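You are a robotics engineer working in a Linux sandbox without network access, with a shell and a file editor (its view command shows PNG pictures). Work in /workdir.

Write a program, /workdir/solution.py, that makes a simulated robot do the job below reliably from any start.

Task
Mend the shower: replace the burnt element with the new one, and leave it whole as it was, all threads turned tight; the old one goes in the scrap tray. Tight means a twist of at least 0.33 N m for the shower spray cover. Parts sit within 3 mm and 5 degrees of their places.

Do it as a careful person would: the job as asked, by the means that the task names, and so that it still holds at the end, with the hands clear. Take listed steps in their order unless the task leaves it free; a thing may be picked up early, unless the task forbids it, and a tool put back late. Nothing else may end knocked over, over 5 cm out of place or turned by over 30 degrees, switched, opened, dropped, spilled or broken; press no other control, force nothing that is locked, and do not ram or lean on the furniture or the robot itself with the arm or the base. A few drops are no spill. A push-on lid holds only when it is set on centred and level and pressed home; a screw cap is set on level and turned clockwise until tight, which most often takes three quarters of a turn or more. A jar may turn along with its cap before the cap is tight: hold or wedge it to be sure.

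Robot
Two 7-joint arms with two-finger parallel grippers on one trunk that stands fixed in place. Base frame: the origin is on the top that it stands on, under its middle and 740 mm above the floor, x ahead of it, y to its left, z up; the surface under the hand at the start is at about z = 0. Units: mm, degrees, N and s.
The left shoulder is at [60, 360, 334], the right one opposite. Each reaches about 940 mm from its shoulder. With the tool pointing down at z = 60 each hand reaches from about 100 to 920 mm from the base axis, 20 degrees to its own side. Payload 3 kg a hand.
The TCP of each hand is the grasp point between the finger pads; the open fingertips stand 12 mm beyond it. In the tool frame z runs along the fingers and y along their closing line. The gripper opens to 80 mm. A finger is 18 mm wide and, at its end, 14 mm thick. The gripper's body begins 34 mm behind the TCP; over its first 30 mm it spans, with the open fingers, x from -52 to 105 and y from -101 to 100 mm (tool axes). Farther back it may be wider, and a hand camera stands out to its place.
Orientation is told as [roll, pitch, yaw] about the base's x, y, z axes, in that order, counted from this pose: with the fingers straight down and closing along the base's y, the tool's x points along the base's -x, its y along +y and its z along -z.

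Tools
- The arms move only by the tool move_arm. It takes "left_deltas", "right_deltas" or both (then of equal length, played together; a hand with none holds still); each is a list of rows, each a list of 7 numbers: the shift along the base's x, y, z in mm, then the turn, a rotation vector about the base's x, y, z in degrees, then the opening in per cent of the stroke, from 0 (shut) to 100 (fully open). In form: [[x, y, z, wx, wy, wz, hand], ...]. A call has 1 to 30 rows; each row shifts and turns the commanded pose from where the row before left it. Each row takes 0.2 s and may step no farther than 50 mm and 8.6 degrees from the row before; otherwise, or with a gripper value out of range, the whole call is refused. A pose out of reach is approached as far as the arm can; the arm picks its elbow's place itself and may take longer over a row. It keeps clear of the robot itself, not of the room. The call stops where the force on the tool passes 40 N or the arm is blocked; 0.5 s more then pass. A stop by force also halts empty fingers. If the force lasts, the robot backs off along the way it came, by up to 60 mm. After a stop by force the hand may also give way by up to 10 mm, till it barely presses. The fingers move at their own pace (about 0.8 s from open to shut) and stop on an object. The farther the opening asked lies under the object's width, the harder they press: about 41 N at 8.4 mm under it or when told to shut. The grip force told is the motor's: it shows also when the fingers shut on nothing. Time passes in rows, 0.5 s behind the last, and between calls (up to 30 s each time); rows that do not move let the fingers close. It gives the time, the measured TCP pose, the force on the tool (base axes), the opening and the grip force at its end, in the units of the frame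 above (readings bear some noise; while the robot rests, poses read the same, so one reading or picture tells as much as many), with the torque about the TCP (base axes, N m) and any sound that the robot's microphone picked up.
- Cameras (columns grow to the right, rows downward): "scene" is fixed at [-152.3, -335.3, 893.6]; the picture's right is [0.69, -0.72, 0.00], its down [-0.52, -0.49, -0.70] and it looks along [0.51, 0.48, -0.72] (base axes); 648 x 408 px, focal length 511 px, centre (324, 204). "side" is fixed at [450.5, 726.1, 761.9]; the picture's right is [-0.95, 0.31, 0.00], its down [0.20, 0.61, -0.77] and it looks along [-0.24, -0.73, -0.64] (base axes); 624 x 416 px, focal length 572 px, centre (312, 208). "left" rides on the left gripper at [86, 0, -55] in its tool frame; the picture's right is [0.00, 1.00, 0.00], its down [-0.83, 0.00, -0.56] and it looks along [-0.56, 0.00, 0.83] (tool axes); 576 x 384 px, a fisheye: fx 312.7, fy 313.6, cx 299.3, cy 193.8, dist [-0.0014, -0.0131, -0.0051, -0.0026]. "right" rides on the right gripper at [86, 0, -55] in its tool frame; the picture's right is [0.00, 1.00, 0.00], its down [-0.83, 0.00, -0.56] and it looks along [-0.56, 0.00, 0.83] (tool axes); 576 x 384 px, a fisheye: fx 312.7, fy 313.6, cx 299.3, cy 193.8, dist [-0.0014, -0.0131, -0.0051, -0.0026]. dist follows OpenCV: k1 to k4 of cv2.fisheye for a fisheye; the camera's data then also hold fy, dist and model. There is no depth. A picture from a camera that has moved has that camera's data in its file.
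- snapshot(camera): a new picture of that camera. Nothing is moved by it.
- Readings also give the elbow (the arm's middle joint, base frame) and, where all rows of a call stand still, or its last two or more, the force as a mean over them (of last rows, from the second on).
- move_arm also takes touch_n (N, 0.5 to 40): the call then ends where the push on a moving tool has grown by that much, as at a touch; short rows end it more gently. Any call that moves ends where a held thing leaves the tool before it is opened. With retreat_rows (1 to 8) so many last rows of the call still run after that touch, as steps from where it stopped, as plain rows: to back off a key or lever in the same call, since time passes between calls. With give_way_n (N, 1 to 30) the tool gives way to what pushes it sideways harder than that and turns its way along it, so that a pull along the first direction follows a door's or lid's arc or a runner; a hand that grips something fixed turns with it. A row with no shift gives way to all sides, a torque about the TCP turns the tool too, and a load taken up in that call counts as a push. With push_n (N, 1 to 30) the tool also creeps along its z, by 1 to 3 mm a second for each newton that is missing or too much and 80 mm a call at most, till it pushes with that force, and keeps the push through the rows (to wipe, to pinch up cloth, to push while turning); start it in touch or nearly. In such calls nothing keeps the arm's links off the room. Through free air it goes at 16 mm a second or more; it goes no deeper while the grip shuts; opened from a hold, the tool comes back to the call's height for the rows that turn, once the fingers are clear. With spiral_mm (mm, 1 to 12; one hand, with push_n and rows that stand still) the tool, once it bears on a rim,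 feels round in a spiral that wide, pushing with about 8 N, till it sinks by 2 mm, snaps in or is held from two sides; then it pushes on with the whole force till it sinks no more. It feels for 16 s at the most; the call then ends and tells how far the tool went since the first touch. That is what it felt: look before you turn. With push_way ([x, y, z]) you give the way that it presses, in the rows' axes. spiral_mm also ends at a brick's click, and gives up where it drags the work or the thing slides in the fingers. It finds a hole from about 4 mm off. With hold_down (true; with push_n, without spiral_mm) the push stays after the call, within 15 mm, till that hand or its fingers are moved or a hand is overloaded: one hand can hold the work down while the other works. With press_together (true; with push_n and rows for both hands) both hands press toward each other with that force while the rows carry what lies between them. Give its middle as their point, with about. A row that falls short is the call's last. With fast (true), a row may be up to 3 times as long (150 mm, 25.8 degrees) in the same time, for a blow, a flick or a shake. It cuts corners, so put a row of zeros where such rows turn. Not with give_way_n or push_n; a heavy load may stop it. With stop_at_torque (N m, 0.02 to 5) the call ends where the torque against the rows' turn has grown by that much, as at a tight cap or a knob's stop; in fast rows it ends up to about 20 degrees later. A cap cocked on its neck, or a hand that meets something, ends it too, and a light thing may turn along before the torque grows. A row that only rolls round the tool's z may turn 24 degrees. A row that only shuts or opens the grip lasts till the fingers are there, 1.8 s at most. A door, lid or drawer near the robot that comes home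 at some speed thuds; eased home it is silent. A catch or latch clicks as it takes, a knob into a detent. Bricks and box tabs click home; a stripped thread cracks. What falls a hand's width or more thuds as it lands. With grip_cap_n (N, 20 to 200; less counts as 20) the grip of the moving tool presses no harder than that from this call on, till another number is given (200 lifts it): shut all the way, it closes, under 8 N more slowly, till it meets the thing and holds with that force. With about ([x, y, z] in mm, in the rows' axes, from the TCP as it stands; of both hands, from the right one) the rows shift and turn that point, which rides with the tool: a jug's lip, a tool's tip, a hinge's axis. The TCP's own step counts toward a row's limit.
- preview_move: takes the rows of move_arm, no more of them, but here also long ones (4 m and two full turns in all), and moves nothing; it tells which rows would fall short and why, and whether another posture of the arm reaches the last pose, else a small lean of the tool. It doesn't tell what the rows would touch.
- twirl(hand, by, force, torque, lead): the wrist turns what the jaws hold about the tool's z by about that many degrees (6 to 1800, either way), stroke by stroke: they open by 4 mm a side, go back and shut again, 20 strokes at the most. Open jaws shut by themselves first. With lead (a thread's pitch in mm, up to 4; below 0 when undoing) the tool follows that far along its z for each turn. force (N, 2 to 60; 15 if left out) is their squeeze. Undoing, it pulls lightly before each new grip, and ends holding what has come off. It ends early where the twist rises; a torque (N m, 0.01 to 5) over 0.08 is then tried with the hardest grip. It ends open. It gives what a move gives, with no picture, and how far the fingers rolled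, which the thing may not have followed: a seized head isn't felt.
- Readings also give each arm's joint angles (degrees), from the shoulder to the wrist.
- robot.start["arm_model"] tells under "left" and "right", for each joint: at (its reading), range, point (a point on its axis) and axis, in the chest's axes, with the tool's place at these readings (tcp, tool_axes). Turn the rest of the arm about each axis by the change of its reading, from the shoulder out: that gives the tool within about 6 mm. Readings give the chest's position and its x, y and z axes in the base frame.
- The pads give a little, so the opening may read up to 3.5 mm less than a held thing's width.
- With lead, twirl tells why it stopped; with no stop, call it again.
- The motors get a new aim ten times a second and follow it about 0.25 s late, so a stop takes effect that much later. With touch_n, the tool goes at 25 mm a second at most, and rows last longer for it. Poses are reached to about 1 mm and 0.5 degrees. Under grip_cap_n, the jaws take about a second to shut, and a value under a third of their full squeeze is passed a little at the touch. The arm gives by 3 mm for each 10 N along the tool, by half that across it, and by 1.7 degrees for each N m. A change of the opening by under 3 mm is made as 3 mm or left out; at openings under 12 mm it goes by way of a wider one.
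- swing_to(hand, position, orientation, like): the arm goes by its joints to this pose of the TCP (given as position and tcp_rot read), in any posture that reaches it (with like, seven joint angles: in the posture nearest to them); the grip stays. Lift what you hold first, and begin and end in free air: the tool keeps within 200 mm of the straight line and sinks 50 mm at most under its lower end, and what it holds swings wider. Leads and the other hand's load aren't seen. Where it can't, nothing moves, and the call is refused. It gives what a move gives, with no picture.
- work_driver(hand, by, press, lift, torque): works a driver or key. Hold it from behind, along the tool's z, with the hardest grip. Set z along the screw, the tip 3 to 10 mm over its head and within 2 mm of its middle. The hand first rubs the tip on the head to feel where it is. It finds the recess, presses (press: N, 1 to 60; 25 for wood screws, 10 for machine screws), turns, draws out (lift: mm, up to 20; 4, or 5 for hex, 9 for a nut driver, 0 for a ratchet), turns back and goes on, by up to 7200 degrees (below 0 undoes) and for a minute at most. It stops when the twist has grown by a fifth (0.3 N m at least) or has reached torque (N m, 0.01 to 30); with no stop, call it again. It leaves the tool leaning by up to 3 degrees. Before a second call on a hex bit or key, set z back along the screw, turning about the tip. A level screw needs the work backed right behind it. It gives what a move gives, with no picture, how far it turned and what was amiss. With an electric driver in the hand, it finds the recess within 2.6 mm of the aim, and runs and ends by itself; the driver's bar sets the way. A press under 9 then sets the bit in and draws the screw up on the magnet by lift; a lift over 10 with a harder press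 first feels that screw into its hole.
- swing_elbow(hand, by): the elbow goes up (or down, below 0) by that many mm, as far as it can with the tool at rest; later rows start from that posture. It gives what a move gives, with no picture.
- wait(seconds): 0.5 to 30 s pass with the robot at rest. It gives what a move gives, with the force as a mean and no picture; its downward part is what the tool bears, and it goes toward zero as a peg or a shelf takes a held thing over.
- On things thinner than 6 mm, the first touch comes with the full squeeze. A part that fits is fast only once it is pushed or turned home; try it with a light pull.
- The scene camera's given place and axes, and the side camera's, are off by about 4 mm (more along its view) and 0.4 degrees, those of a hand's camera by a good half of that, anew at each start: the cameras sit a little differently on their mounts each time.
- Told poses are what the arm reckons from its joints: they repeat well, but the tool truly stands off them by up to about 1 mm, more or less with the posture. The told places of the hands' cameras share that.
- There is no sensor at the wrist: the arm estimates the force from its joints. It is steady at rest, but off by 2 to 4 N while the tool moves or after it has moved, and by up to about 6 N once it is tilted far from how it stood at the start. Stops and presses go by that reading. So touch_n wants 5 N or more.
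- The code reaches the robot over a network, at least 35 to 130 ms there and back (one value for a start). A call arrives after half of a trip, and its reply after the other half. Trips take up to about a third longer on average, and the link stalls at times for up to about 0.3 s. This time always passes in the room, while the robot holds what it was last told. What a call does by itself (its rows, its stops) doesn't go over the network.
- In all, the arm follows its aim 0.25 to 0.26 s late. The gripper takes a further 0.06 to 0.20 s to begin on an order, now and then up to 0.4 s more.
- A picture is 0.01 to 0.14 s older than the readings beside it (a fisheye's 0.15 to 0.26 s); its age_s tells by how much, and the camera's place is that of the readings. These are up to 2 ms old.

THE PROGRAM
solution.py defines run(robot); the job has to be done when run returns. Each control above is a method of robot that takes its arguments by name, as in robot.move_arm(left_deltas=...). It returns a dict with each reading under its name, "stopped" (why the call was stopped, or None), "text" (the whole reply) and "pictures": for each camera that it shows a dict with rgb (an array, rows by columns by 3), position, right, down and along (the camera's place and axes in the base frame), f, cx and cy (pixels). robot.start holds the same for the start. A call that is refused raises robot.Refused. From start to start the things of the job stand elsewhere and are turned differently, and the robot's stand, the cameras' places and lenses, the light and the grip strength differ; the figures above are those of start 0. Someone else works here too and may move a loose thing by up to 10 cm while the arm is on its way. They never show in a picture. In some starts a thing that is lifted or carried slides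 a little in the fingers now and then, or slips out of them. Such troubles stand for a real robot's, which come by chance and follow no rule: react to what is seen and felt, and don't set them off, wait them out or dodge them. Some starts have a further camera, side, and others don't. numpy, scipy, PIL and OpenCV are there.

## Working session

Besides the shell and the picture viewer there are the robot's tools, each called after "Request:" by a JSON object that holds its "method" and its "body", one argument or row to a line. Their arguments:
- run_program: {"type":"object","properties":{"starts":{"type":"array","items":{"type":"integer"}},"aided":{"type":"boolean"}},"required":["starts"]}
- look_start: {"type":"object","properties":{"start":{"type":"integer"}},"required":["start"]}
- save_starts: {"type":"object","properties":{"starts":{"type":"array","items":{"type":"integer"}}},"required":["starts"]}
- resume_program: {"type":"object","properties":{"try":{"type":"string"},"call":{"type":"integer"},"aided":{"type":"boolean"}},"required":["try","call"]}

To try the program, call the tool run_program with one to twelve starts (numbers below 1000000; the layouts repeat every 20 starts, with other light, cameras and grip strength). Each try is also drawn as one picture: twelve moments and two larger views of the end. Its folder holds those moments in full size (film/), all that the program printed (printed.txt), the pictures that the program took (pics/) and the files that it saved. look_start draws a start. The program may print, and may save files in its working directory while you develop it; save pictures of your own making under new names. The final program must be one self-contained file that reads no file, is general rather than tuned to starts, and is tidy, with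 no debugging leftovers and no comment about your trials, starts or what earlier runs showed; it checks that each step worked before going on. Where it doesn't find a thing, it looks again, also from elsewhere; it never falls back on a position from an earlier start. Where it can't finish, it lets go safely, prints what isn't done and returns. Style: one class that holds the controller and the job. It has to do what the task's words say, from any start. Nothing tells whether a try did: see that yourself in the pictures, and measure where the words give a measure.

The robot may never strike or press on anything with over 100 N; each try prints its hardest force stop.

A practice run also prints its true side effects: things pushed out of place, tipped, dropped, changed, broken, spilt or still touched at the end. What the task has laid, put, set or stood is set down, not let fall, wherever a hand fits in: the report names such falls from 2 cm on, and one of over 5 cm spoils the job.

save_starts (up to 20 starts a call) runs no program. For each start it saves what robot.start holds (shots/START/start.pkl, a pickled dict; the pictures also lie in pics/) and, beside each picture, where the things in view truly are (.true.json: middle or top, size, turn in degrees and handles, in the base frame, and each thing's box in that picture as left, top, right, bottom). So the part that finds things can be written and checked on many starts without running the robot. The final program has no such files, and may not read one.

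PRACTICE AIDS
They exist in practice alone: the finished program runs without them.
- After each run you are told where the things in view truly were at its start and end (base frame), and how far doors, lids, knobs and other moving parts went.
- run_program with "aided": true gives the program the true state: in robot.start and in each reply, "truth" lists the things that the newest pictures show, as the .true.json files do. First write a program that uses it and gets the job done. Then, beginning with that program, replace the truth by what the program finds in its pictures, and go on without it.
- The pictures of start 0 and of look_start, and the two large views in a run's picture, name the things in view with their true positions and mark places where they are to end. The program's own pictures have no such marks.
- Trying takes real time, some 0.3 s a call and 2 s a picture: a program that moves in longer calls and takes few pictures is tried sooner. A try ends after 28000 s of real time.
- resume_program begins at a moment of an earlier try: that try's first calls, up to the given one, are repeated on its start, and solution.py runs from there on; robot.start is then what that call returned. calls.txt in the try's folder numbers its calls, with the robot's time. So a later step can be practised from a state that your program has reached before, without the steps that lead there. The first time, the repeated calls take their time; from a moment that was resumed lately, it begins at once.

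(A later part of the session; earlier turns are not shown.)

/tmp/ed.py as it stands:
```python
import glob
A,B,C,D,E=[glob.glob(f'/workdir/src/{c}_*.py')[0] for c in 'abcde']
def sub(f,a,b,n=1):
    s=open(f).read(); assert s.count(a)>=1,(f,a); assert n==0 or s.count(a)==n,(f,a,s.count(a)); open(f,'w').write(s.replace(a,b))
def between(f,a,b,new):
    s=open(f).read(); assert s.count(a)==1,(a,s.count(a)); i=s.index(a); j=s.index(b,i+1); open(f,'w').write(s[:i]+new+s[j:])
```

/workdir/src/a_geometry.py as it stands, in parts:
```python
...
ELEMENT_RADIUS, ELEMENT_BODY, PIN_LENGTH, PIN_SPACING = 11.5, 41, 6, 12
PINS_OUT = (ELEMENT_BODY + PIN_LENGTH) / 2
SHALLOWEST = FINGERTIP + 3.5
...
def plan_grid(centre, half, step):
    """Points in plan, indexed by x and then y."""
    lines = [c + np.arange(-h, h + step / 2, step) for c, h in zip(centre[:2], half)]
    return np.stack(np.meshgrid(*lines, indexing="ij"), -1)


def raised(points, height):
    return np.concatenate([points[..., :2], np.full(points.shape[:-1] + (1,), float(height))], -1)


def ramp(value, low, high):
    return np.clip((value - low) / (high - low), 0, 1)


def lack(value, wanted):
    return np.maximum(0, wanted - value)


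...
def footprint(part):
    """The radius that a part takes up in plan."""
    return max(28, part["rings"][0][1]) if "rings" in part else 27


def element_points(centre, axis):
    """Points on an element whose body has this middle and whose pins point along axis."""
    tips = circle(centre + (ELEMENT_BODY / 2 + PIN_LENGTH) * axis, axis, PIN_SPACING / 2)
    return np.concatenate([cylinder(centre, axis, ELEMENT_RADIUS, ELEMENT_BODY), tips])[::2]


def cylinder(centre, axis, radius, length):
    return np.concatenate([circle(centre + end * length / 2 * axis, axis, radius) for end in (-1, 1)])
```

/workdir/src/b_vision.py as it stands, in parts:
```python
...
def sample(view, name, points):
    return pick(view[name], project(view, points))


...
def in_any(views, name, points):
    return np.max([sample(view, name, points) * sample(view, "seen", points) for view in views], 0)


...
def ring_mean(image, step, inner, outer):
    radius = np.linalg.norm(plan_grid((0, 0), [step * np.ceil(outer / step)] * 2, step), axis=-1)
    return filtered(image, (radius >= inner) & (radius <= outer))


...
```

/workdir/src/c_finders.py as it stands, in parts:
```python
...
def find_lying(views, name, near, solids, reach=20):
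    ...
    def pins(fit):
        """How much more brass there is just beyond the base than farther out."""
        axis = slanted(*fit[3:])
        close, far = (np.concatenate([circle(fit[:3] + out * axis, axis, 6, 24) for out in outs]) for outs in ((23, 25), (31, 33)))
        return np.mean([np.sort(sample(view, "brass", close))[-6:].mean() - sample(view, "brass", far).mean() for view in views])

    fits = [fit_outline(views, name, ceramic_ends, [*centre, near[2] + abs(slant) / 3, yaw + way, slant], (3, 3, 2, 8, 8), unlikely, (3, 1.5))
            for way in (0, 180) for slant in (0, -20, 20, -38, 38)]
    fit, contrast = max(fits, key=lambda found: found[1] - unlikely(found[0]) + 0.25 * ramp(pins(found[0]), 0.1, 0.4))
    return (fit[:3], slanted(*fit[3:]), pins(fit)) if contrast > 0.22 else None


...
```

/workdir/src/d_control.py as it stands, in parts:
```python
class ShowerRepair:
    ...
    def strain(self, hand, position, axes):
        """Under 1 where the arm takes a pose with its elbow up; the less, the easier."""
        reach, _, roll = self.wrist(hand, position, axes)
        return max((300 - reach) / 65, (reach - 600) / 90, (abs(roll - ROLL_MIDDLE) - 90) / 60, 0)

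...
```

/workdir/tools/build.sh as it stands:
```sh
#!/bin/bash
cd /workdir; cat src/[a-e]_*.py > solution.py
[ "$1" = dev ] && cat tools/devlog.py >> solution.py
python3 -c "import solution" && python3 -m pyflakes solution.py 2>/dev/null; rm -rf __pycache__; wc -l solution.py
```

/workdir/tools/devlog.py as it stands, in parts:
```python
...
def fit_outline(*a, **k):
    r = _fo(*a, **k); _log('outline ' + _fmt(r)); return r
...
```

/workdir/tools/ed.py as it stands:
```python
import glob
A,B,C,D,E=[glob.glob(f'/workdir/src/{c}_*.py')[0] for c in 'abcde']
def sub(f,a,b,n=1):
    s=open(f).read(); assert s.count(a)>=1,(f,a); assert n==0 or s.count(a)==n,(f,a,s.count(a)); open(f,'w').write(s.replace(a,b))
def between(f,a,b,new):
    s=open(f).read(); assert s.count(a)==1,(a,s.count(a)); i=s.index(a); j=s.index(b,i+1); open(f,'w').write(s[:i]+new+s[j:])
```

Request:
{"method": "resume_program", "body": {
  "try": "035_start88",
  "call": 279,
  "aided": true
}}

```text
start 88: the program ran to its end; ended at 752 s after 314 calls; force stops 0; side effects: none; picture: runs/037_start88/film.png
truly, at the start (base frame, mm): new element middle [170.0, -152.0, 12.0], turned -88.0 degrees; shower spray cover middle [275.0, 0.0, 121.0], turned -90.0 degrees; scrap top [260.0, 185.0, 4.0], turned -90.0 degrees; electric shower leaflet middle [652.0, -29.0, 133.0], turned -94.0 degrees
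truly, at the end (base frame, mm): red shower seal middle [484.0, -371.0, 27.0], turned 49.0 degrees; shower strainer middle [365.0, -83.0, 6.0], turned -151.0 degrees; new element middle [275.0, 0.0, 110.0], turned -90.0 degrees; blue heating chamber middle [478.0, -368.0, 27.0], turned 56.0 degrees; shower spray cover middle [461.0, -167.0, 34.0], turned 93.0 degrees; burnt element middle [267.0, 187.0, 16.0], turned -70.0 degrees; scrap top [260.0, 185.0, 4.0], turned -90.0 degrees
strainer 1 from [ 479. -318.   55.] -> [('shower strainer', [480.0, -317.0, 6.0], 0)]
strainer 3 from [ 466. -252.   94.] -> [('shower strainer', [474.0, -219.0, 6.0], 0)]
strainer 6 from [392. -90. 100.] -> [('shower strainer', [373.0, -76.0, 6.0], 0)]
no pick strainer the strainer is no longer where it was seen
chamber 1 from [ 559. -380.   87.] -> [('red shower seal', [479.0, -387.0, 26.0], 117), ('blue heating chamber', [484.0, -383.0, 27.0], 105)]
cover 1 from [ 501. -479.   99.] -> [('shower spray cover', [548.0, -502.0, 34.0], 0)]
cover 3 from [ 554. -435.  139.] -> [('shower spray cover', [562.0, -380.0, 34.0], 0)]
cover 2 from [ 557. -347.  169.] -> [('shower spray cover', [554.0, -322.0, 34.0], 0)]
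cover 5 from [ 509. -205.  184.] -> [('shower spray cover', [461.0, -167.0, 34.0], 0)]
t 751.5 calls 298
```

```bash
cd /workdir; ls runs/037_start88 runs/037_start88/film; grep -n "pick_part(strainer" runs/037_start88/log.txt; awk '/pick_part\(strainer/{n++} n==4' runs/037_start88/log.txt | sed 's/^ *//' | grep -v "^held" | cut -c1-220 | head -50
```

```text
runs/037_start88:
calls.txt
film
film.png
log.txt
pics
printed.txt
solution.py
states.pkl

runs/037_start88/film:
00_0s.png
01_39s.png
02_77s.png
03_128s.png
04_183s.png
05_257s.png
06_361s.png
07_474s.png
08_591s.png
09_673s.png
10_712s.png
11_752s.png
18:pick_part(strainer)
72:pick_part(strainer)
129:pick_part(strainer)
190:pick_part(strainer)
pick_part(strainer)
locate_part(strainer)
views_of(right, [373.0 -76.0 11.0], 150, slant=20)
#113 move_ r n14  t536 [477.0,-199.3,172.9] [-0.3,1.2,9.9] F[0.4,-1.1,1.3] w79.5 g0.0 J[-15,-1,36,146,1,36,10] 
#114 move_ r n5  t537 [405.4,-70.0,93.1] [-0.2,1.8,9.9] F[0.9,-0.6,-0.2] w79.5 g0.0 J[-1,16,38,145,-21,26,45] 
#115 move_ r n1  t538 [405.7,-70.4,93.4] [0.0,1.8,9.9] F[1.09,-0.42,-0.11] w79.5 g0.1 J[-2,16,38,145,-21,26,44] 
#116 snap right
T red seal [560,-381,28] y-152 t0; strainer [373,-76,6] y-147 t0; new element [275,0,110] y-90 t0; blue heating chamber [560,-381,28] y-152 t0; spray cover [501,-479,34] y110 t0; burnt element [267,187,16] y-70 t90; scra
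views_of -> (<view>)
find_standing(<view>, {top:143,below:140,height:11,depth:-3.50,width:49,grip:20,look:pale,rings:((10, 23.50), (11, 23.50))}, [373.0 -76.0])
outline ([371.7 -75.6], 0.80)
find_standing -> [371.7 -75.6]
locate_part -> [371.7 -75.6]
part_grips(strainer, [371.7 -75.6 14.5]) -> (([371.7 -75.6 14.5], R(119;0,-0)), ([371.7 -75.6 14.5], R(119;0,-0)))
#118 move_ r n14  t542 [372.0,-75.6,92.3] [-0.1,0.0,119.4] F[0.6,-0.7,-1.2] w79.5 g0.1 J[-20,17,56,150,-37,24,-51] 
#119 swing r n0 by=400 t543 [371.8,-75.2,92.3] [0.0,0.0,119.3] F[-0.1,-0.5,0.3] w79.5 g0.1 J[-13,15,50,151,-30,23,-55] {'right hand out of reach,approached as far as the arm can': 'row 1'}
#120 move_ r n2  t544 [372.2,-75.7,42.6] [0.0,0.0,119.4] F[-0.1,-0.6,0.0] w79.5 g0.0 J[-1,24,34,147,-46,18,-44] 
#121 swing r n0 by=400 t545 [372.3,-75.3,42.8] [0.0,0.0,119.3] F[0.3,-0.2,0.6] w79.5 g0.0 J[8,21,27,148,-38,16,-50] {'right hand out of reach,approached as far as the arm can': 'row 1'}
#122 swing r n0 by=400 t546 [372.2,-75.4,42.6] [0.0,0.0,119.3] F[0.5,0.2,0.2] w79.5 g0.0 J[22,19,16,150,-23,13,-60] {'right hand out of reach,approached as far as the arm can': 'row 1'}
#123 move_ r n1  t546 [372.3,-75.5,42.6] [0.0,0.0,119.3] F[0.5,0.1,0.2] w79.5 g0.0 J[22,19,16,150,-23,13,-60] 
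approach(right, [371.7 -75.6 14.5])
#124 move_ r n7 touch_n=9 t548 [371.9,-75.5,14.5] [0.0,0.0,119.3] F[0.6,-0.4,0.5] w79.5 g0.0 J[26,24,10,148,-27,9,-57] 
approach -> True
#125 move_ r n1  t549 [371.8,-75.5,14.6] [0.0,0.0,119.3] F[0.58,-0.36,0.49] w79.5 g0.1 J[26,24,10,148,-27,9,-57] 
#126 snap right
T red seal [560,-381,28] y-152 t0; strainer [373,-76,6] y-147 t0; new element [275,0,110] y-90 t0; blue heating chamber [560,-381,28] y-152 t0; spray cover [501,-479,34] y110 t0; burnt element [267,187,16] y-70 t90; scra
find_standing(<view>, {top:143,below:140,height:11,depth:-3.50,width:49,grip:20,look:pale,rings:((10, 23.50), (11, 23.50))}, [371.7 -75.6 14.5], least=0.12)
outline ([372.6 -77.5], 0.61)
find_standing -> [372.6 -77.5]
grip(right, 49, 20)
#127 move_ r n3 grip_cap_n=20 t552 [372.2,-76.8,14.5] [-0.1,0.1,119.4] F[0.62,-3.02,0.93] w48.6 g20.9 J[27,24,10,148,-28,9,-56] 
grip -> True
#128 move_ r n2  t554 [371.3,-75.7,14.3] [-0.1,0.1,119.4] F[0.8,-1.49,0.96] w79.7 g0.1 J[27,24,10,148,-28,9,-56] 
#129 move_ r n1  t554 [371.3,-75.8,20.4] [-0.1,0.1,119.4] F[-0.5,-0.4,0.1] w79.7 g0.1 J[26,23,11,148,-27,10,-57] 
#130 move_ r n1  t555 [371.2,-76.0,50.2] [-0.1,0.1,119.3] F[-0.5,0.4,0.7] w79.7 g0.0 J[21,18,17,150,-22,14,-60] 
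#131 move_ r n1  t556 [371.7,-75.9,50.4] [-0.1,0.1,119.3] F[-0.5,0.3,1.2] w79.7 g0.1 J[21,18,17,150,-22,14,-61] 
#132 move_ r n1  t557 [372.0,-74.9,20.8] [0.0,0.1,119.0] F[0.2,-0.6,1.3] w79.7 g0.2 J[25,23,12,148,-27,10,-56] 
approach(right, [371.7 -75.6 14.5])
#133 move_ r n2 touch_n=9 t558 [372.0,-75.5,14.9] [0.1,0.1,118.9] F[0.6,0.6,1.4] w79.7 g0.0 J[26,24,11,148,-28,10,-56] 
approach -> True
#134 move_ r n1  t559 [372.0,-75.5,15.0] [0.0,0.1,118.9] F[0.62,0.58,1.5] w79.7 g0.0 J[26,24,11,148,-28,10,-56] 
#135 snap right
T red seal [560,-381,28] y-152 t0; strainer [365,-83,6] y-151 t0; new element [275,0,110] y-90 t0; blue heating chamber [560,-381,28] y-152 t0; spray cover [501,-479,34] y110 t0; burnt element [267,187,16] y-70 t90; scra
find_standing(<view>, {top:143,below:140,height:11,depth:-3.50,width:49,grip:20,look:pale,rings:((10, 23.50), (11, 23.50))}, [371.7 -75.6 14.5], least=0.12)
outline ([364.5 -84.0], 0.67)
find_standing -> [364.5 -84.0]
!! RuntimeError: the strainer is no longer where it was seen
withdraw()
#136 move_ l n2  t560 [429.8,589.0,394.6] [-0.1,0.6,-9.9] F[1.74,0.09,-0.52] w80.0 g0.1 J[-5,-24,-24,132,-10,71,-33] 
#137 move_ r n2  t561 [372.0,-75.5,15.0] [0.0,0.1,118.9] F[0.62,0.61,1.5] w79.7 g0.1 J[26,24,11,148,-28,10,-56] 
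```

View /workdir/runs/037_start88/film.png

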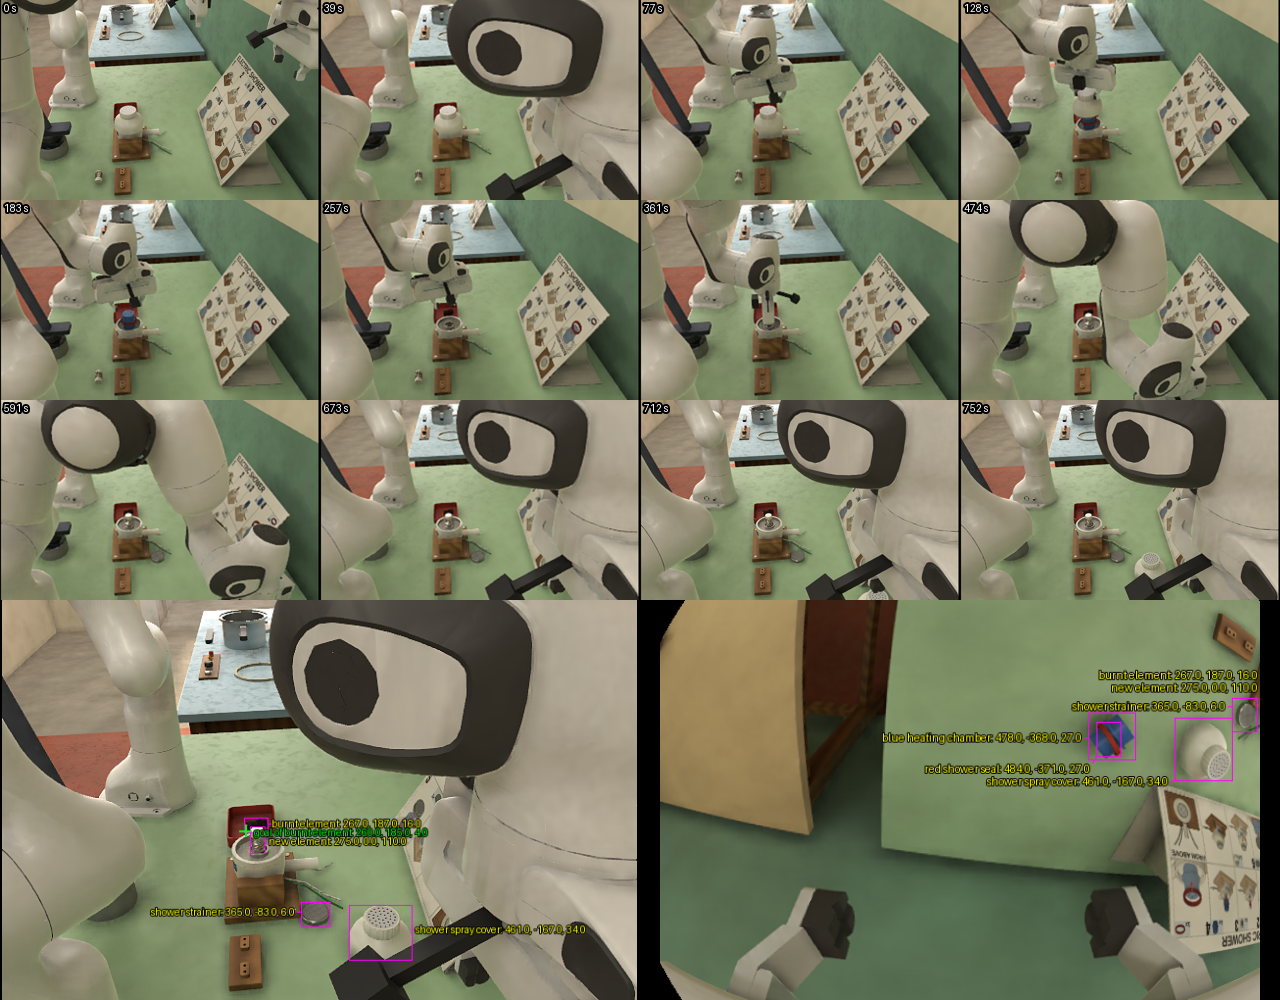

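```bash
cd /workdir; tools/build.sh; awk 'length>120{print FILENAME":"FNR": "$0}' src/*.py; python3 - <<'EOF'
import re,ast
s=open('/workdir/solution.py').read()
t=ast.parse(s)
names=[n.name for n in ast.walk(t) if isinstance(n,ast.FunctionDef)]+[x.id for n in t.body if isinstance(n,ast.Assign) for tt in n.targets for x in ast.walk(tt) if isinstance(x,ast.Name)]
print([n for n in names if len(re.findall(r'\b'+n+r'\b',s))<2])
print([a for a in set(re.findall(r'self\.(\w+)',s)) if len(re.findall(r'\.'+a+r'\b',s))<2 and a not in names])
EOF
```

```text
1555 solution.py
src/b_vision.py:160:     tries = np.concatenate([raised(plan_grid(near, (reach, reach), 0.7), s).reshape(-1, 3) for s in (0.92, 0.96, 1, 1.04, 1.08)])
src/c_finders.py:39:     score = ring_mean(stuff, 4, 0, min(half)) * ramp(ring_mean(in_any(views, "table", grid), 4, size, size + 30), 0, 0.3)
src/c_finders.py:93:         return [cylinder(fit[:3] + out * axis, axis, ELEMENT_RADIUS, length) for out, length in ((-15.25, 10.5), (17.75, 5.5))]
src/c_finders.py:104:         close, far = (np.concatenate([circle(fit[:3] + out * axis, axis, 6, 24) for out in outs]) for outs in ((23, 25), (31, 33)))
src/c_finders.py:105:         return np.mean([np.sort(sample(view, "brass", close))[-6:].mean() - sample(view, "brass", far).mean() for view in views])
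src/c_finders.py:107:     fits = [fit_outline(views, name, ceramic_ends, [*centre, near[2] + abs(slant) / 3, yaw + way, slant], (3, 3, 2, 8, 8), unlikely, (3, 1.5))
src/d_control.py:267:         points = cylinder(centre, axis, footprint(part), part["height"]) if "rings" in part else element_points(centre, axis)
src/e_job.py:480:             costs += [20 * self.strain(self.helper, *pose) ** 2 for pose in regrips] + lack(room, 60) / 10 + lack(room, 30)
['run', '__init__']
[]
```

```bash
cd /workdir; cat > /tmp/e.py <<'EOF'
exec(open('/workdir/tools/ed.py').read())
sub(B,'''    tries = np.concatenate([raised(plan_grid(near, (reach, reach), 0.7), s).reshape(-1, 3) for s in (0.92, 0.96, 1, 1.04, 1.08)])
''','''    middles = plan_grid(near, (reach, reach), 0.7).reshape(-1, 2)
    tries = np.concatenate([raised(middles, scale) for scale in (0.92, 0.96, 1, 1.04, 1.08)])
''')
sub(C,'''    score = ring_mean(stuff, 4, 0, min(half)) * ramp(ring_mean(in_any(views, "table", grid), 4, size, size + 30), 0, 0.3)
''','''    around = ring_mean(in_any(views, "table", grid), 4, size, size + 30)
    score = ring_mean(stuff, 4, 0, min(half)) * ramp(around, 0, 0.3)
''')
sub(C,'''        return [cylinder(fit[:3] + out * axis, axis, ELEMENT_RADIUS, length) for out, length in ((-15.25, 10.5), (17.75, 5.5))]
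''','''        return [cylinder(fit[:3] + out * axis, axis, ELEMENT_RADIUS, length) for out, length in ELEMENT_ENDS]
''')
sub(A,'''PINS_OUT = (''','''ELEMENT_ENDS = (-15.25, 10.5), (17.75, 5.5)  # middle and length of its ceramic head and base
PINS_OUT = (''')
between(C,'        close, far = (np.conc','    fit, contrast = max(fits','''        close, far = (cylinder(fit[:3] + out * axis, axis, PIN_SPACING / 2, 2) for out in (24, 32))
        return np.mean([np.sort(sample(view, "brass", close))[-8:].mean() - sample(view, "brass", far).mean()
                        for view in views])

    starts = [[*centre, near[2] + abs(slant) / 3, yaw + way, slant]
              for way in (0, 180) for slant in (0, -20, 20, -38, 38)]
    fits = [fit_outline(views, name, ceramic_ends, start, (3, 3, 2, 8, 8), unlikely, (3, 1.5)) for start in starts]
''')
sub(D,'''        points = cylinder(centre, axis, footprint(part), part["height"]) if "rings" in part else element_points(centre, axis)
''','''        if "rings" in part:
            points = cylinder(centre, axis, footprint(part), part["height"])
        else:
            points = element_points(centre, axis)
''')
sub(E,'''            costs += [20 * self.strain(self.helper, *pose) ** 2 for pose in regrips] + lack(room, 60) / 10 + lack(room, 30)
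''','''            strains = np.array([self.strain(self.helper, *pose) for pose in regrips])
            costs += 20 * strains ** 2 + lack(room, 60) / 10 + lack(room, 30)
''')
EOF
python3 /tmp/e.py; tools/build.sh; awk 'length>120{print FILENAME":"FNR": "$0}' src/*.py; cat tools/t_lying.py | head -30; timeout 250 python3 -u tools/mock.py 3 0 1 | tail -5
```

```text
1564 solution.py
exec(open('/workdir/tools/replay.py').read())
import re
run=sys.argv[1]
for s in sys.argv[2:]:
    d=rundir(run,s); st=snaps(d); ov=[view_of(st[n]) for n in sorted(st)[:2]]
    log=open(d+'/log.txt').read()
    ns=[n for n,x in sorted(st.items()) if x['stack'][1:3]==['views_of','locate_element'] or x['stack'][:3]==['look','views_of','locate_element']]
    done=0
    for a,b in zip(ns,ns[1:]):
        if not re.search(rf'#{b} snap.*\n(.*T .*\n)?.*\n.*find_lying\(\(<view>, <view>\), pale',log): continue
        def prep(n):
            v=view_of(st[n]); v['solids'].update(find_cradle(ov,v['solids']['stack']['centre'])); return unhid(v)
        V=[prep(n) for n in (a,b)]; so=V[0]['solids']; T=V[1]['truth'].get('new element')
        if not T: continue
        r=find_lying(V,'pale',at(T['centre'],11.5),[so[k] for k in ('plate','rest') if k in so])
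        print(s,a,b,T['centre'],T['tilt'],r and ((r[0]+3*r[1]-T['centre']).round(1),round(bearing(r[1])),round(np.degrees(np.arcsin(r[1][2]))),round(float(r[2]),2)),flush=True)
        done+=1
        if done>=(6 if s in('57',) else 2): break
The shower is mended.
layout 3 t 621 calls 391 ['new element', 'chamber', 'strainer', 'cover'] 0 {'burnt element': [260.0, 285.0]} tray [260. 285.]
```

```bash
cd /workdir; timeout 500 python3 tools/t_lying.py 035 80 82 85 87 92 94 2>&1 | tail -20; tools/build.sh dev
```

```text
80 198 202 [339.0, -185.0, 12.0] 90 (array([ 0. , -1.4, -0.5]), 70, 0, 0.7)
80 206 210 [339.0, -185.0, 12.0] 90 (array([ 0. , -1.4, -0.5]), 69, 0, 0.74)
82 187 192 [202.0, -95.0, 12.0] 90 (array([-0.5, -0.2, -0.3]), -45, 0, 0.67)
82 197 203 [202.0, -95.0, 12.0] 90 (array([-1.1,  0.3, -0.5]), -44, 0, 0.74)
85 202 210 [279.0, 14.0, 11.0] 90 (array([ 0.4, -0.9,  0.5]), 180, 0, 0.78)
85 218 226 [279.0, 14.0, 11.0] 90 (array([-0.3, -0.6,  0.4]), -180, 0, 0.65)
87 199 207 [242.0, 114.0, 11.0] 90 (array([-1.3, -0. ,  0.5]), 0, 0, 0.98)
87 211 219 [242.0, 114.0, 11.0] 90 (array([-1.7,  0.3,  0.6]), 0, -1, 0.93)
92 195 202 [56.0, -147.0, 12.0] 90 (array([ 0.9, -0.5, -0.5]), 124, 0, 0.76)
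92 209 216 [56.0, -147.0, 12.0] 90 (array([ 0.7, -0.4, -0.6]), 124, 0, 0.8)
94 224 228 [128.0, -46.0, 12.0] 90 (array([-0.2,  0.8, -0.4]), -44, 0, 0.59)
94 232 236 [128.0, -46.0, 12.0] 90 (array([-0.2,  0.7, -0.3]), -44, 0, 0.65)
1642 solution.py
```

Request:
{"method": "run_program", "body": {
  "starts": [103,106,110,113,115,116,117,118,119,125,127,132],
  "aided": false
}}

```text
start 103: the program ran to its end; ended at 772 s after 516 calls; force stops 0; side effects: none; picture: runs/038_start103/film.png
truly, at the start (base frame, mm): new element middle [175.0, -62.0, 12.0], turned 70.0 degrees; shower spray cover middle [275.0, 100.0, 121.0], turned -90.0 degrees; scrap top [260.0, 285.0, 4.0], turned -90.0 degrees; electric shower leaflet middle [527.0, 131.0, 133.0], turned -99.0 degrees; scrap tray middle [260.0, 285.0, 15.0], turned -90.0 degrees
truly, at the end (base frame, mm): red shower seal middle [275.0, 100.0, 113.0], turned -89.0 degrees; shower strainer middle [276.0, 100.0, 138.0], turned -89.0 degrees; new element middle [275.0, 100.0, 110.0], turned -89.0 degrees; blue heating chamber middle [275.0, 100.0, 113.0], turned -89.0 degrees; shower spray cover middle [275.0, 100.0, 121.0], turned -57.0 degrees; burnt element middle [262.0, 308.0, 16.0], turned 160.0 degrees; scrap top [260.0, 285.0, 4.0], turned -90.0 degrees
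The shower is mended.
t 771.5 calls 516

start 106: the program ran to its end; ended at 732 s after 529 calls; force stops 1, the hardest at 40 N; side effects: none; picture: runs/038_start106/film.png
truly, at the start (base frame, mm): new element middle [227.0, -141.0, 19.0], turned -117.0 degrees; shower spray cover middle [275.0, 100.0, 121.0], turned -90.0 degrees; scrap top [260.0, 285.0, 4.0], turned -90.0 degrees; electric shower leaflet middle [631.0, 231.0, 133.0], turned -97.0 degrees; scrap tray middle [260.0, 285.0, 15.0], turned -90.0 degrees
truly, at the end (base frame, mm): shower strainer middle [274.0, 99.0, 138.0], turned -85.0 degrees; new element middle [275.0, 100.0, 110.0], turned -88.0 degrees; shower spray cover middle [275.0, 100.0, 121.0], turned -59.0 degrees; burnt element middle [261.0, 309.0, 16.0], turned 164.0 degrees; scrap top [260.0, 285.0, 4.0], turned -90.0 degrees
Setback: the chamber is no longer where it was seen
Setback: the strainer is no longer where it was seen
The shower is mended.
t 732.3 calls 529

start 110: the program ran to its end; ended at 1015 s after 693 calls; force stops 0; side effects: none; picture: runs/038_start110/film.png
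truly, at the start (base frame, mm): new element middle [239.0, -138.0, 12.0], turned -59.0 degrees; shower spray cover middle [225.0, 50.0, 121.0], turned -90.0 degrees; scrap top [210.0, 235.0, 4.0], turned -90.0 degrees; electric shower leaflet middle [470.0, -28.0, 133.0], turned -105.0 degrees
truly, at the end (base frame, mm): shower strainer middle [225.0, 50.0, 138.0], turned -91.0 degrees; new element middle [225.0, 50.0, 110.0], turned -89.0 degrees; shower spray cover middle [225.0, 50.0, 121.0], turned -30.0 degrees; burnt element middle [214.0, 240.0, 16.0], turned 114.0 degrees; scrap top [210.0, 235.0, 4.0], turned -90.0 degrees
Setback: the chamber is no longer where it was seen
Setback: the chamber is no longer where it was seen
Setback: the strainer is no longer where it was seen
Setback: the strainer is no longer where it was seen
Setback: the strainer is no longer where it was seen
The shower is mended.
t 1015.2 calls 693

start 113: the program ran to its end; ended at 876 s after 615 calls; force stops 0; side effects: none; picture: runs/038_start113/film.png
truly, at the start (base frame, mm): new element middle [348.0, -38.0, 12.0], turned 109.0 degrees; shower spray cover middle [275.0, 100.0, 121.0], turned -90.0 degrees; scrap top [260.0, 285.0, 4.0], turned -90.0 degrees; electric shower leaflet middle [541.0, 50.0, 133.0], turned -108.0 degrees
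truly, at the end (base frame, mm): red shower seal middle [444.0, -225.0, 4.0], turned -81.0 degrees; shower strainer middle [468.0, -291.0, 6.0], turned -146.0 degrees; new element middle [275.0, 100.0, 110.0], turned 90.0 degrees; blue heating chamber middle [376.0, -170.0, 28.0], turned 172.0 degrees; shower spray cover middle [501.0, -480.0, 34.0], turned 72.0 degrees; burnt element middle [261.0, 308.0, 16.0], turned 163.0 degrees; scrap top [260.0, 285.0, 4.0], turned -90.0 degrees
Setback: the chamber slipped out of the right hand
Setback: the new element is no longer where it was seen
Setback: the chamber is no longer where it was seen
Setback: the chamber is no longer where it was seen
Setback: the chamber is no longer where it was seen
Setback: the chamber is no longer where it was seen
Setback: the chamber is no longer where it was seen
Setback: the chamber is no longer where it was seen
Not done: put back the chamber with its seal; put back the strainer; screw on the cover.
t 876.0 calls 615

start 115: the program ran to its end; ended at 794 s after 518 calls; force stops 0; side effects: none; picture: runs/038_start115/film.png
truly, at the start (base frame, mm): new element middle [169.0, -82.0, 12.0], turned 48.0 degrees; shower spray cover middle [275.0, -50.0, 121.0], turned -90.0 degrees; scrap top [260.0, 135.0, 4.0], turned -90.0 degrees; electric shower leaflet middle [512.0, -117.0, 133.0], turned -97.0 degrees
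truly, at the end (base frame, mm): new element middle [275.0, -50.0, 110.0], turned 90.0 degrees; shower spray cover middle [275.0, -50.0, 121.0], turned -43.0 degrees; burnt element middle [264.0, 138.0, 16.0], turned 107.0 degrees; scrap top [260.0, 135.0, 4.0], turned -90.0 degrees
The shower is mended.
t 793.8 calls 518

start 116: the program ran to its end; ended at 753 s after 526 calls; force stops 0; side effects: none; picture: runs/038_start116/film.png
truly, at the start (base frame, mm): new element middle [306.0, -141.0, 12.0], turned 10.0 degrees; shower spray cover middle [275.0, 0.0, 121.0], turned -90.0 degrees; scrap top [260.0, 185.0, 4.0], turned -90.0 degrees; electric shower leaflet middle [541.0, 107.0, 133.0], turned -97.0 degrees
truly, at the end (base frame, mm): red shower seal middle [275.0, 0.0, 113.0], turned -90.0 degrees; shower strainer middle [274.0, 0.0, 138.0], turned -90.0 degrees; new element middle [275.0, 0.0, 110.0], turned -88.0 degrees; blue heating chamber middle [275.0, 0.0, 113.0], turned -90.0 degrees; shower spray cover middle [275.0, 0.0, 121.0], turned -31.0 degrees; burnt element middle [266.0, 187.0, 16.0], turned -68.0 degrees; scrap top [260.0, 185.0, 4.0], turned -90.0 degrees
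Setback: the new element is no longer where it was seen
The shower is mended.
t 753.2 calls 526

start 117: the program ran to its end; ended at 1555 s after 898 calls; force stops 0; side effects: none; picture: runs/038_start117/film.png
truly, at the start (base frame, mm): new element middle [350.0, -152.0, 21.0], turned 48.0 degrees; shower spray cover middle [275.0, -200.0, 121.0], turned -90.0 degrees; scrap top [260.0, -15.0, 4.0], turned -90.0 degrees; electric shower leaflet middle [598.0, -330.0, 133.0], turned -109.0 degrees
truly, at the end (base frame, mm): new element middle [275.0, -200.0, 110.0], turned -91.0 degrees; shower spray cover middle [275.0, -200.0, 121.0], turned 170.0 degrees; burnt element middle [269.0, -23.0, 16.0], turned 105.0 degrees; scrap top [260.0, -15.0, 4.0], turned -90.0 degrees; electric shower leaflet middle [598.0, -330.0, 133.0], turned -109.0 degrees
Setback: the new element is no longer where it was seen
Setback: the new element is no longer where it was seen
Setback: the new element is no longer where it was seen
Setback: the new element is no longer where it was seen
Setback: something is in the way of the new element
The shower is mended.
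t 1555.2 calls 898

start 118: the program ran to its end; ended at 788 s after 540 calls; force stops 0; side effects: none; picture: runs/038_start118/film.png
truly, at the start (base frame, mm): new element middle [261.0, -58.0, 11.0], turned -78.0 degrees; shower spray cover middle [275.0, 50.0, 121.0], turned -90.0 degrees; scrap top [260.0, 235.0, 4.0], turned -90.0 degrees; electric shower leaflet middle [549.0, 165.0, 133.0], turned -74.0 degrees
truly, at the end (base frame, mm): shower strainer middle [275.0, 51.0, 138.0], turned -88.0 degrees; new element middle [275.0, 50.0, 110.0], turned -89.0 degrees; shower spray cover middle [275.0, 50.0, 121.0], turned -37.0 degrees; burnt element middle [268.0, 247.0, 16.0], turned 122.0 degrees; scrap top [260.0, 235.0, 4.0], turned -90.0 degrees
Setback: the strainer is no longer where it was seen
The shower is mended.
t 788.1 calls 540

start 119: the program ran to its end; ended at 712 s after 499 calls; force stops 1, the hardest at 40 N; side effects: none; picture: runs/038_start119/film.png
truly, at the start (base frame, mm): new element middle [164.0, -174.0, 12.0], turned 169.0 degrees; shower spray cover middle [275.0, 0.0, 121.0], turned -90.0 degrees; scrap top [260.0, 185.0, 4.0], turned -90.0 degrees; electric shower leaflet middle [520.0, 29.0, 133.0], turned -85.0 degrees; scrap tray middle [260.0, 185.0, 15.0], turned -90.0 degrees
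truly, at the end (base frame, mm): shower strainer middle [275.0, 0.0, 138.0], turned -91.0 degrees; new element middle [275.0, 0.0, 110.0], turned -90.0 degrees; shower spray cover middle [275.0, 0.0, 121.0], turned -34.0 degrees; burnt element middle [262.0, 191.0, 16.0], turned 114.0 degrees; scrap top [260.0, 185.0, 4.0], turned -90.0 degrees
Setback: the strainer is no longer where it was seen
The shower is mended.
t 712.1 calls 499

start 125: the program ran to its end; ended at 1083 s after 653 calls; force stops 0; side effects: none; picture: runs/038_start125/film.png
truly, at the start (base frame, mm): new element middle [279.0, 14.0, 11.0], turned 90.0 degrees; shower spray cover middle [275.0, -100.0, 121.0], turned -90.0 degrees; scrap top [260.0, 85.0, 4.0], turned -90.0 degrees; electric shower leaflet middle [577.0, -40.0, 133.0], turned -70.0 degrees
truly, at the end (base frame, mm): new element middle [275.0, -100.0, 110.0], turned 89.0 degrees; shower spray cover middle [275.0, -100.0, 121.0], turned -65.0 degrees; burnt element middle [268.0, 75.0, 16.0], turned 107.0 degrees; scrap top [258.0, 87.0, 4.0], turned -90.0 degrees
Setback: something is in the way of the new element
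Setback: something is in the way of the new element
The shower is mended.
t 1083.2 calls 653

start 127: the program ran to its end; ended at 362 s after 335 calls; force stops 0; side effects: none; picture: runs/038_start127/film.png
truly, at the start (base frame, mm): new element middle [242.0, 114.0, 11.0], turned 90.0 degrees; shower spray cover middle [275.0, 0.0, 121.0], turned -90.0 degrees; scrap top [260.0, 185.0, 4.0], turned -90.0 degrees; electric shower leaflet middle [566.0, -8.0, 133.0], turned -89.0 degrees
truly, at the end (base frame, mm): red shower seal middle [540.0, -380.0, 28.0], turned -151.0 degrees; shower strainer middle [480.0, -319.0, 6.0], turned -143.0 degrees; new element middle [242.0, 114.0, 11.0], turned 90.0 degrees; blue heating chamber middle [540.0, -380.0, 28.0], turned -151.0 degrees; shower spray cover middle [482.0, -480.0, 34.0], turned 110.0 degrees; burnt element middle [265.0, 187.0, 16.0], turned 113.0 degrees; scrap top [260.0, 186.0, 4.0], turned -90.0 degrees; scrap tray middle [260.0, 186.0, 15.0], turned -90.0 degrees; electric shower leaflet middle [566.0, -8.0, 133.0], turned -89.0 degrees
Setback: something is in the way of the new element
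Setback: the left hand can't get where it is needed
Setback: the left hand can't get where it is needed
Setback: the left hand can't get where it is needed
Setback: the left hand can't get where it is needed
Setback: the left hand can't get where it is needed
Setback: the left hand can't get where it is needed
Setback: the left hand can't get where it is needed
Setback: the left hand can't get where it is needed
Not done: plug in the new element; put back the chamber with its seal; put back the strainer; screw on the cover; take the hands clear.
t 361.8 calls 335

start 132: the program ran to its end; ended at 1189 s after 644 calls; force stops 0; side effects: none; picture: runs/038_start132/film.png
truly, at the start (base frame, mm): new element middle [56.0, -147.0, 12.0], turned -57.0 degrees; shower spray cover middle [175.0, 0.0, 121.0], turned -90.0 degrees; scrap top [160.0, 185.0, 4.0], turned -90.0 degrees; electric shower leaflet middle [514.0, -91.0, 133.0], turned -98.0 degrees
truly, at the end (base frame, mm): red shower seal middle [420.0, -540.0, 28.0], turned 171.0 degrees; shower strainer middle [340.0, 141.0, 6.0], turned -99.0 degrees; new element middle [25.0, -80.0, 11.0], turned 33.0 degrees; blue heating chamber middle [420.0, -540.0, 28.0], turned 171.0 degrees; shower spray cover middle [500.0, -479.0, 34.0], turned 84.0 degrees; burnt element middle [157.0, 202.0, 16.0], turned 116.0 degrees; scrap top [160.0, 185.0, 4.0], turned -90.0 degrees
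Setback: the new element is no longer where it was seen
Setback: there is no grip for the new element where it lies
Setback: there is no grip for the new element where it lies
Setback: there is no grip for the new element where it lies
Setback: there is no grip for the new element where it lies
Setback: there is no grip for the new element where it lies
Not done: plug in the new element; put back the chamber with its seal; put back the strainer; screw on the cover.
t 1188.9 calls 644
```

```bash
cd /workdir; cat tools/ctx.sh; for s in 106 110 118 119; do echo "=== $s"; grep -n "find_standing(\|outline\|RuntimeError\|locate_part ->\|part_grips\|^ *grip(" runs/038_start$s/log.txt | sed 's/ \+/ /g' | awk '/part_grips/{p=1} p' | grep -v "find_standing(" | cut -c1-150 | uniq -f1 | head -44; done
```

```text
#!/bin/bash
# ctx.sh run start pattern before after [nth]
f=$(ls -d /workdir/runs/*${1}_start$2)/log.txt
n=$(grep -n -- "$3" $f | sed -n "${6:-1}p" | cut -d: -f1); a=$((n-$4)); [ $a -lt 1 ] && a=1
sed -n "$a,$((n+$5))p" $f | sed 's/{top:[^}]*}/P/; s/^ *//; s/move_ //' | cut -c1-${W:-200}
=== 106
560: part_grips(chamber, [440.6 -160.7 47.0]) -> (([440.6 -160.7 47.0], R(-17;0,-0)), ([440.6 -160.7 47.0], R(73;0,-0)))
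573: outline ([439.6 -160.4], 0.75)
575: grip(right, 43.50, 20)
587: outline ([445.2 -142.8], 0.64)
589: !! RuntimeError: the chamber is no longer where it was seen
610: outline ([444.1 -143.0], 0.76)
612: locate_part -> [444.1 -143.0]
613: part_grips(chamber, [444.1 -143.0 47.0]) -> (([444.1 -143.0 47.0], R(163;0,-0)), ([444.1 -143.0 47.0], R(73;0,-0)))
627: outline ([444.2 -142.9], 0.44)
629: grip(right, 43.50, 20)
644: outline ([445.0 -143.7], 0.61)
647: grip(right, 43.50, 20)
724: outline ([537.9 -300.3], 0.90)
726: locate_part -> [537.9 -300.3]
727: part_grips(strainer, [537.9 -300.3 14.5]) -> (([537.9 -300.3 14.5], R(142;0,-0)), ([537.9 -300.3 14.5], R(52;0,-0)))
737: outline ([537.9 -300.4], 0.83)
739: grip(right, 49, 20)
751: outline ([534.6 -304.7], 0.54)
753: !! RuntimeError: the strainer is no longer where it was seen
771: outline ([534.5 -303.6], 0.74)
773: locate_part -> [534.5 -303.6]
774: part_grips(strainer, [534.5 -303.6 14.5]) -> (([534.5 -303.6 14.5], R(-38;0,-0)), ([534.5 -303.6 14.5], R(52;0,-0)))
786: outline ([534.4 -302.9], 0.46)
788: grip(right, 49, 20)
800: outline ([534.1 -305.3], 0.54)
803: grip(right, 49, 20)
866: outline ([500.4 -479.7], 0.46)
868: locate_part -> [500.4 -479.7]
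869: part_grips(cover, [500.4 -479.7 59.0]) -> (([500.4 -479.7 59.0], R(-22;0,-0)), ([500.4 -479.7 59.0], R(-112;0,-0)))
880: outline ([501.2 -480.0], 0.58)
882: grip(right, 57, 20)
894: outline ([500.6 -479.6], 0.40)
897: grip(right, 57, 40)
964: grip(right, 57, 25)
=== 110
684: part_grips(chamber, [401.7 -540.8 47.0]) -> (([401.7 -540.8 47.0], R(72;0,-0)), ([401.7 -540.8 47.0], R(17;0,-0)))
697: outline ([400.5 -540.1], 0.64)
699: grip(right, 43.50, 20)
712: outline ([408.9 -558.2], 0.85)
714: !! RuntimeError: the chamber is no longer where it was seen
733: outline ([408.8 -557.4], 0.72)
735: locate_part -> [408.8 -557.4]
736: part_grips(chamber, [408.8 -557.4 47.0]) -> (([408.8 -557.4 47.0], R(92;0,-0)), ([408.8 -557.4 47.0], R(2;0,-0)))
748: outline ([409.6 -558.6], 0.51)
750: grip(right, 43.50, 20)
763: outline ([408.8 -576.2], 0.91)
765: !! RuntimeError: the chamber is no longer where it was seen
784: outline ([409.6 -575.1], 0.80)
786: locate_part -> [409.6 -575.1]
787: part_grips(chamber, [409.6 -575.1 47.0]) -> (([409.6 -575.1 47.0], R(-73;0,-0)), ([409.6 -575.1 47.0], R(17;0,-0)))
797: outline ([409.7 -574.9], 0.75)
799: grip(right, 43.50, 20)
812: outline ([408.5 -575.6], 0.77)
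815: grip(right, 43.50, 20)
890: outline ([326.7 194.7], 0.70)
892: locate_part -> [326.7 194.7]
893: part_grips(strainer, [326.7 194.7 14.5]) -> (([326.7 194.7 14.5], R(-136;0,-0)), ([326.7 194.7 14.5], R(169;0,-0)))
908: outline ([327.4 196.2], 0.77)
910: grip(right, 49, 20)
923: outline ([316.9 205.5], 0.85)
925: !! RuntimeError: the strainer is no longer where it was seen
951: outline ([316.3 205.8], 0.84)
953: locate_part -> [316.3 205.8]
954: part_grips(strainer, [316.3 205.8 14.5]) -> (([316.3 205.8 14.5], R(34;0,-0)), ([316.3 205.8 14.5], R(124;0,-0)))
966: outline ([315.3 205.1], 0.54)
968: grip(right, 49, 20)
986: outline ([308.0 217.4], 0.79)
988: !! RuntimeError: the strainer is no longer where it was seen
1011: outline ([307.6 218.1], 0.82)
1013: locate_part -> [307.6 218.1]
1014: part_grips(strainer, [307.6 218.1 14.5]) -> (([307.6 218.1 14.5], R(-151;0,-0)), ([307.6 218.1 14.5], R(154;0,-0)))
1029: outline ([308.6 218.5], 0.76)
1031: grip(right, 49, 20)
1046: outline ([301.4 230.3], 0.83)
1048: !! RuntimeError: the strainer is no longer where it was seen
1072: outline ([300.8 230.4], 0.80)
1074: locate_part -> [300.8 230.4]
1075: part_grips(strainer, [300.8 230.4 14.5]) -> (([300.8 230.4 14.5], R(169;0,-0)), ([300.8 230.4 14.5], R(169;0,-0)))
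1089: outline ([302.3 230.3], 0.79)
=== 118
679: part_grips(chamber, [441.3 -179.7 47.0]) -> (([441.3 -179.7 47.0], R(-19;0,-0)), ([441.3 -179.7 47.0], R(71;0,-0)))
691: outline ([441.6 -179.0], 0.69)
693: grip(right, 43.50, 20)
707: outline ([441.0 -180.4], 0.60)
710: grip(right, 43.50, 20)
787: outline ([520.1 -299.3], 0.90)
789: locate_part -> [520.1 -299.3]
790: part_grips(strainer, [520.1 -299.3 14.5]) -> (([520.1 -299.3 14.5], R(142;0,-0)), ([520.1 -299.3 14.5], R(52;0,-0)))
800: outline ([520.3 -299.4], 0.81)
802: grip(right, 49, 20)
815: outline ([512.7 -308.1], 0.68)
817: !! RuntimeError: the strainer is no longer where it was seen
836: outline ([513.3 -307.0], 0.84)
838: locate_part -> [513.3 -307.0]
839: part_grips(strainer, [513.3 -307.0 14.5]) -> (([513.3 -307.0 14.5], R(-38;0,-0)), ([513.3 -307.0 14.5], R(52;0,-0)))
850: outline ([512.5 -305.3], 0.59)
852: grip(right, 49, 20)
864: outline ([512.3 -309.2], 0.69)
867: grip(right, 49, 20)
932: outline ([479.7 -480.9], 0.50)
934: locate_part -> [479.7 -480.9]
935: part_grips(cover, [479.7 -480.9 59.0]) -> (([479.7 -480.9 59.0], R(-24;0,-0)), ([479.7 -480.9 59.0], R(-114;0,-0)))
948: outline ([480.4 -481.3], 0.70)
950: grip(right, 57, 20)
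965: outline ([479.3 -482.2], 0.56)
968: grip(right, 57, 40)
1033: grip(right, 57, 25)
=== 119
563: part_grips(chamber, [561.0 -381.9 47.0]) -> (([561.0 -381.9 47.0], R(-47;0,-0)), ([561.0 -381.9 47.0], R(43;0,-0)))
576: outline ([560.1 -381.1], 0.64)
578: grip(right, 43.50, 20)
592: outline ([560.2 -381.6], 0.67)
595: grip(right, 43.50, 20)
670: outline ([480.7 -298.9], 0.86)
672: locate_part -> [480.7 -298.9]
673: part_grips(strainer, [480.7 -298.9 14.5]) -> (([480.7 -298.9 14.5], R(-37;0,-0)), ([480.7 -298.9 14.5], R(53;0,-0)))
685: outline ([479.5 -297.5], 0.44)
687: grip(right, 49, 20)
701: outline ([473.9 -308.7], 0.60)
703: !! RuntimeError: the strainer is no longer where it was seen
721: outline ([474.5 -307.2], 0.79)
723: locate_part -> [474.5 -307.2]
724: part_grips(strainer, [474.5 -307.2 14.5]) -> (([474.5 -307.2 14.5], R(-37;0,-0)), ([474.5 -307.2 14.5], R(53;0,-0)))
734: outline ([473.5 -305.6], 0.43)
736: grip(right, 49, 20)
751: outline ([473.6 -309.0], 0.61)
754: grip(right, 49, 20)
817: outline ([481.1 -481.1], 0.42)
819: locate_part -> [481.1 -481.1]
820: part_grips(cover, [481.1 -481.1 59.0]) -> (([481.1 -481.1 59.0], R(-22;0,-0)), ([481.1 -481.1 59.0], R(-112;0,-0)))
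831: outline ([481.8 -481.6], 0.43)
833: grip(right, 57, 20)
845: outline ([482.5 -480.1], 0.34)
848: grip(right, 57, 40)
913: grip(right, 57, 25)
```

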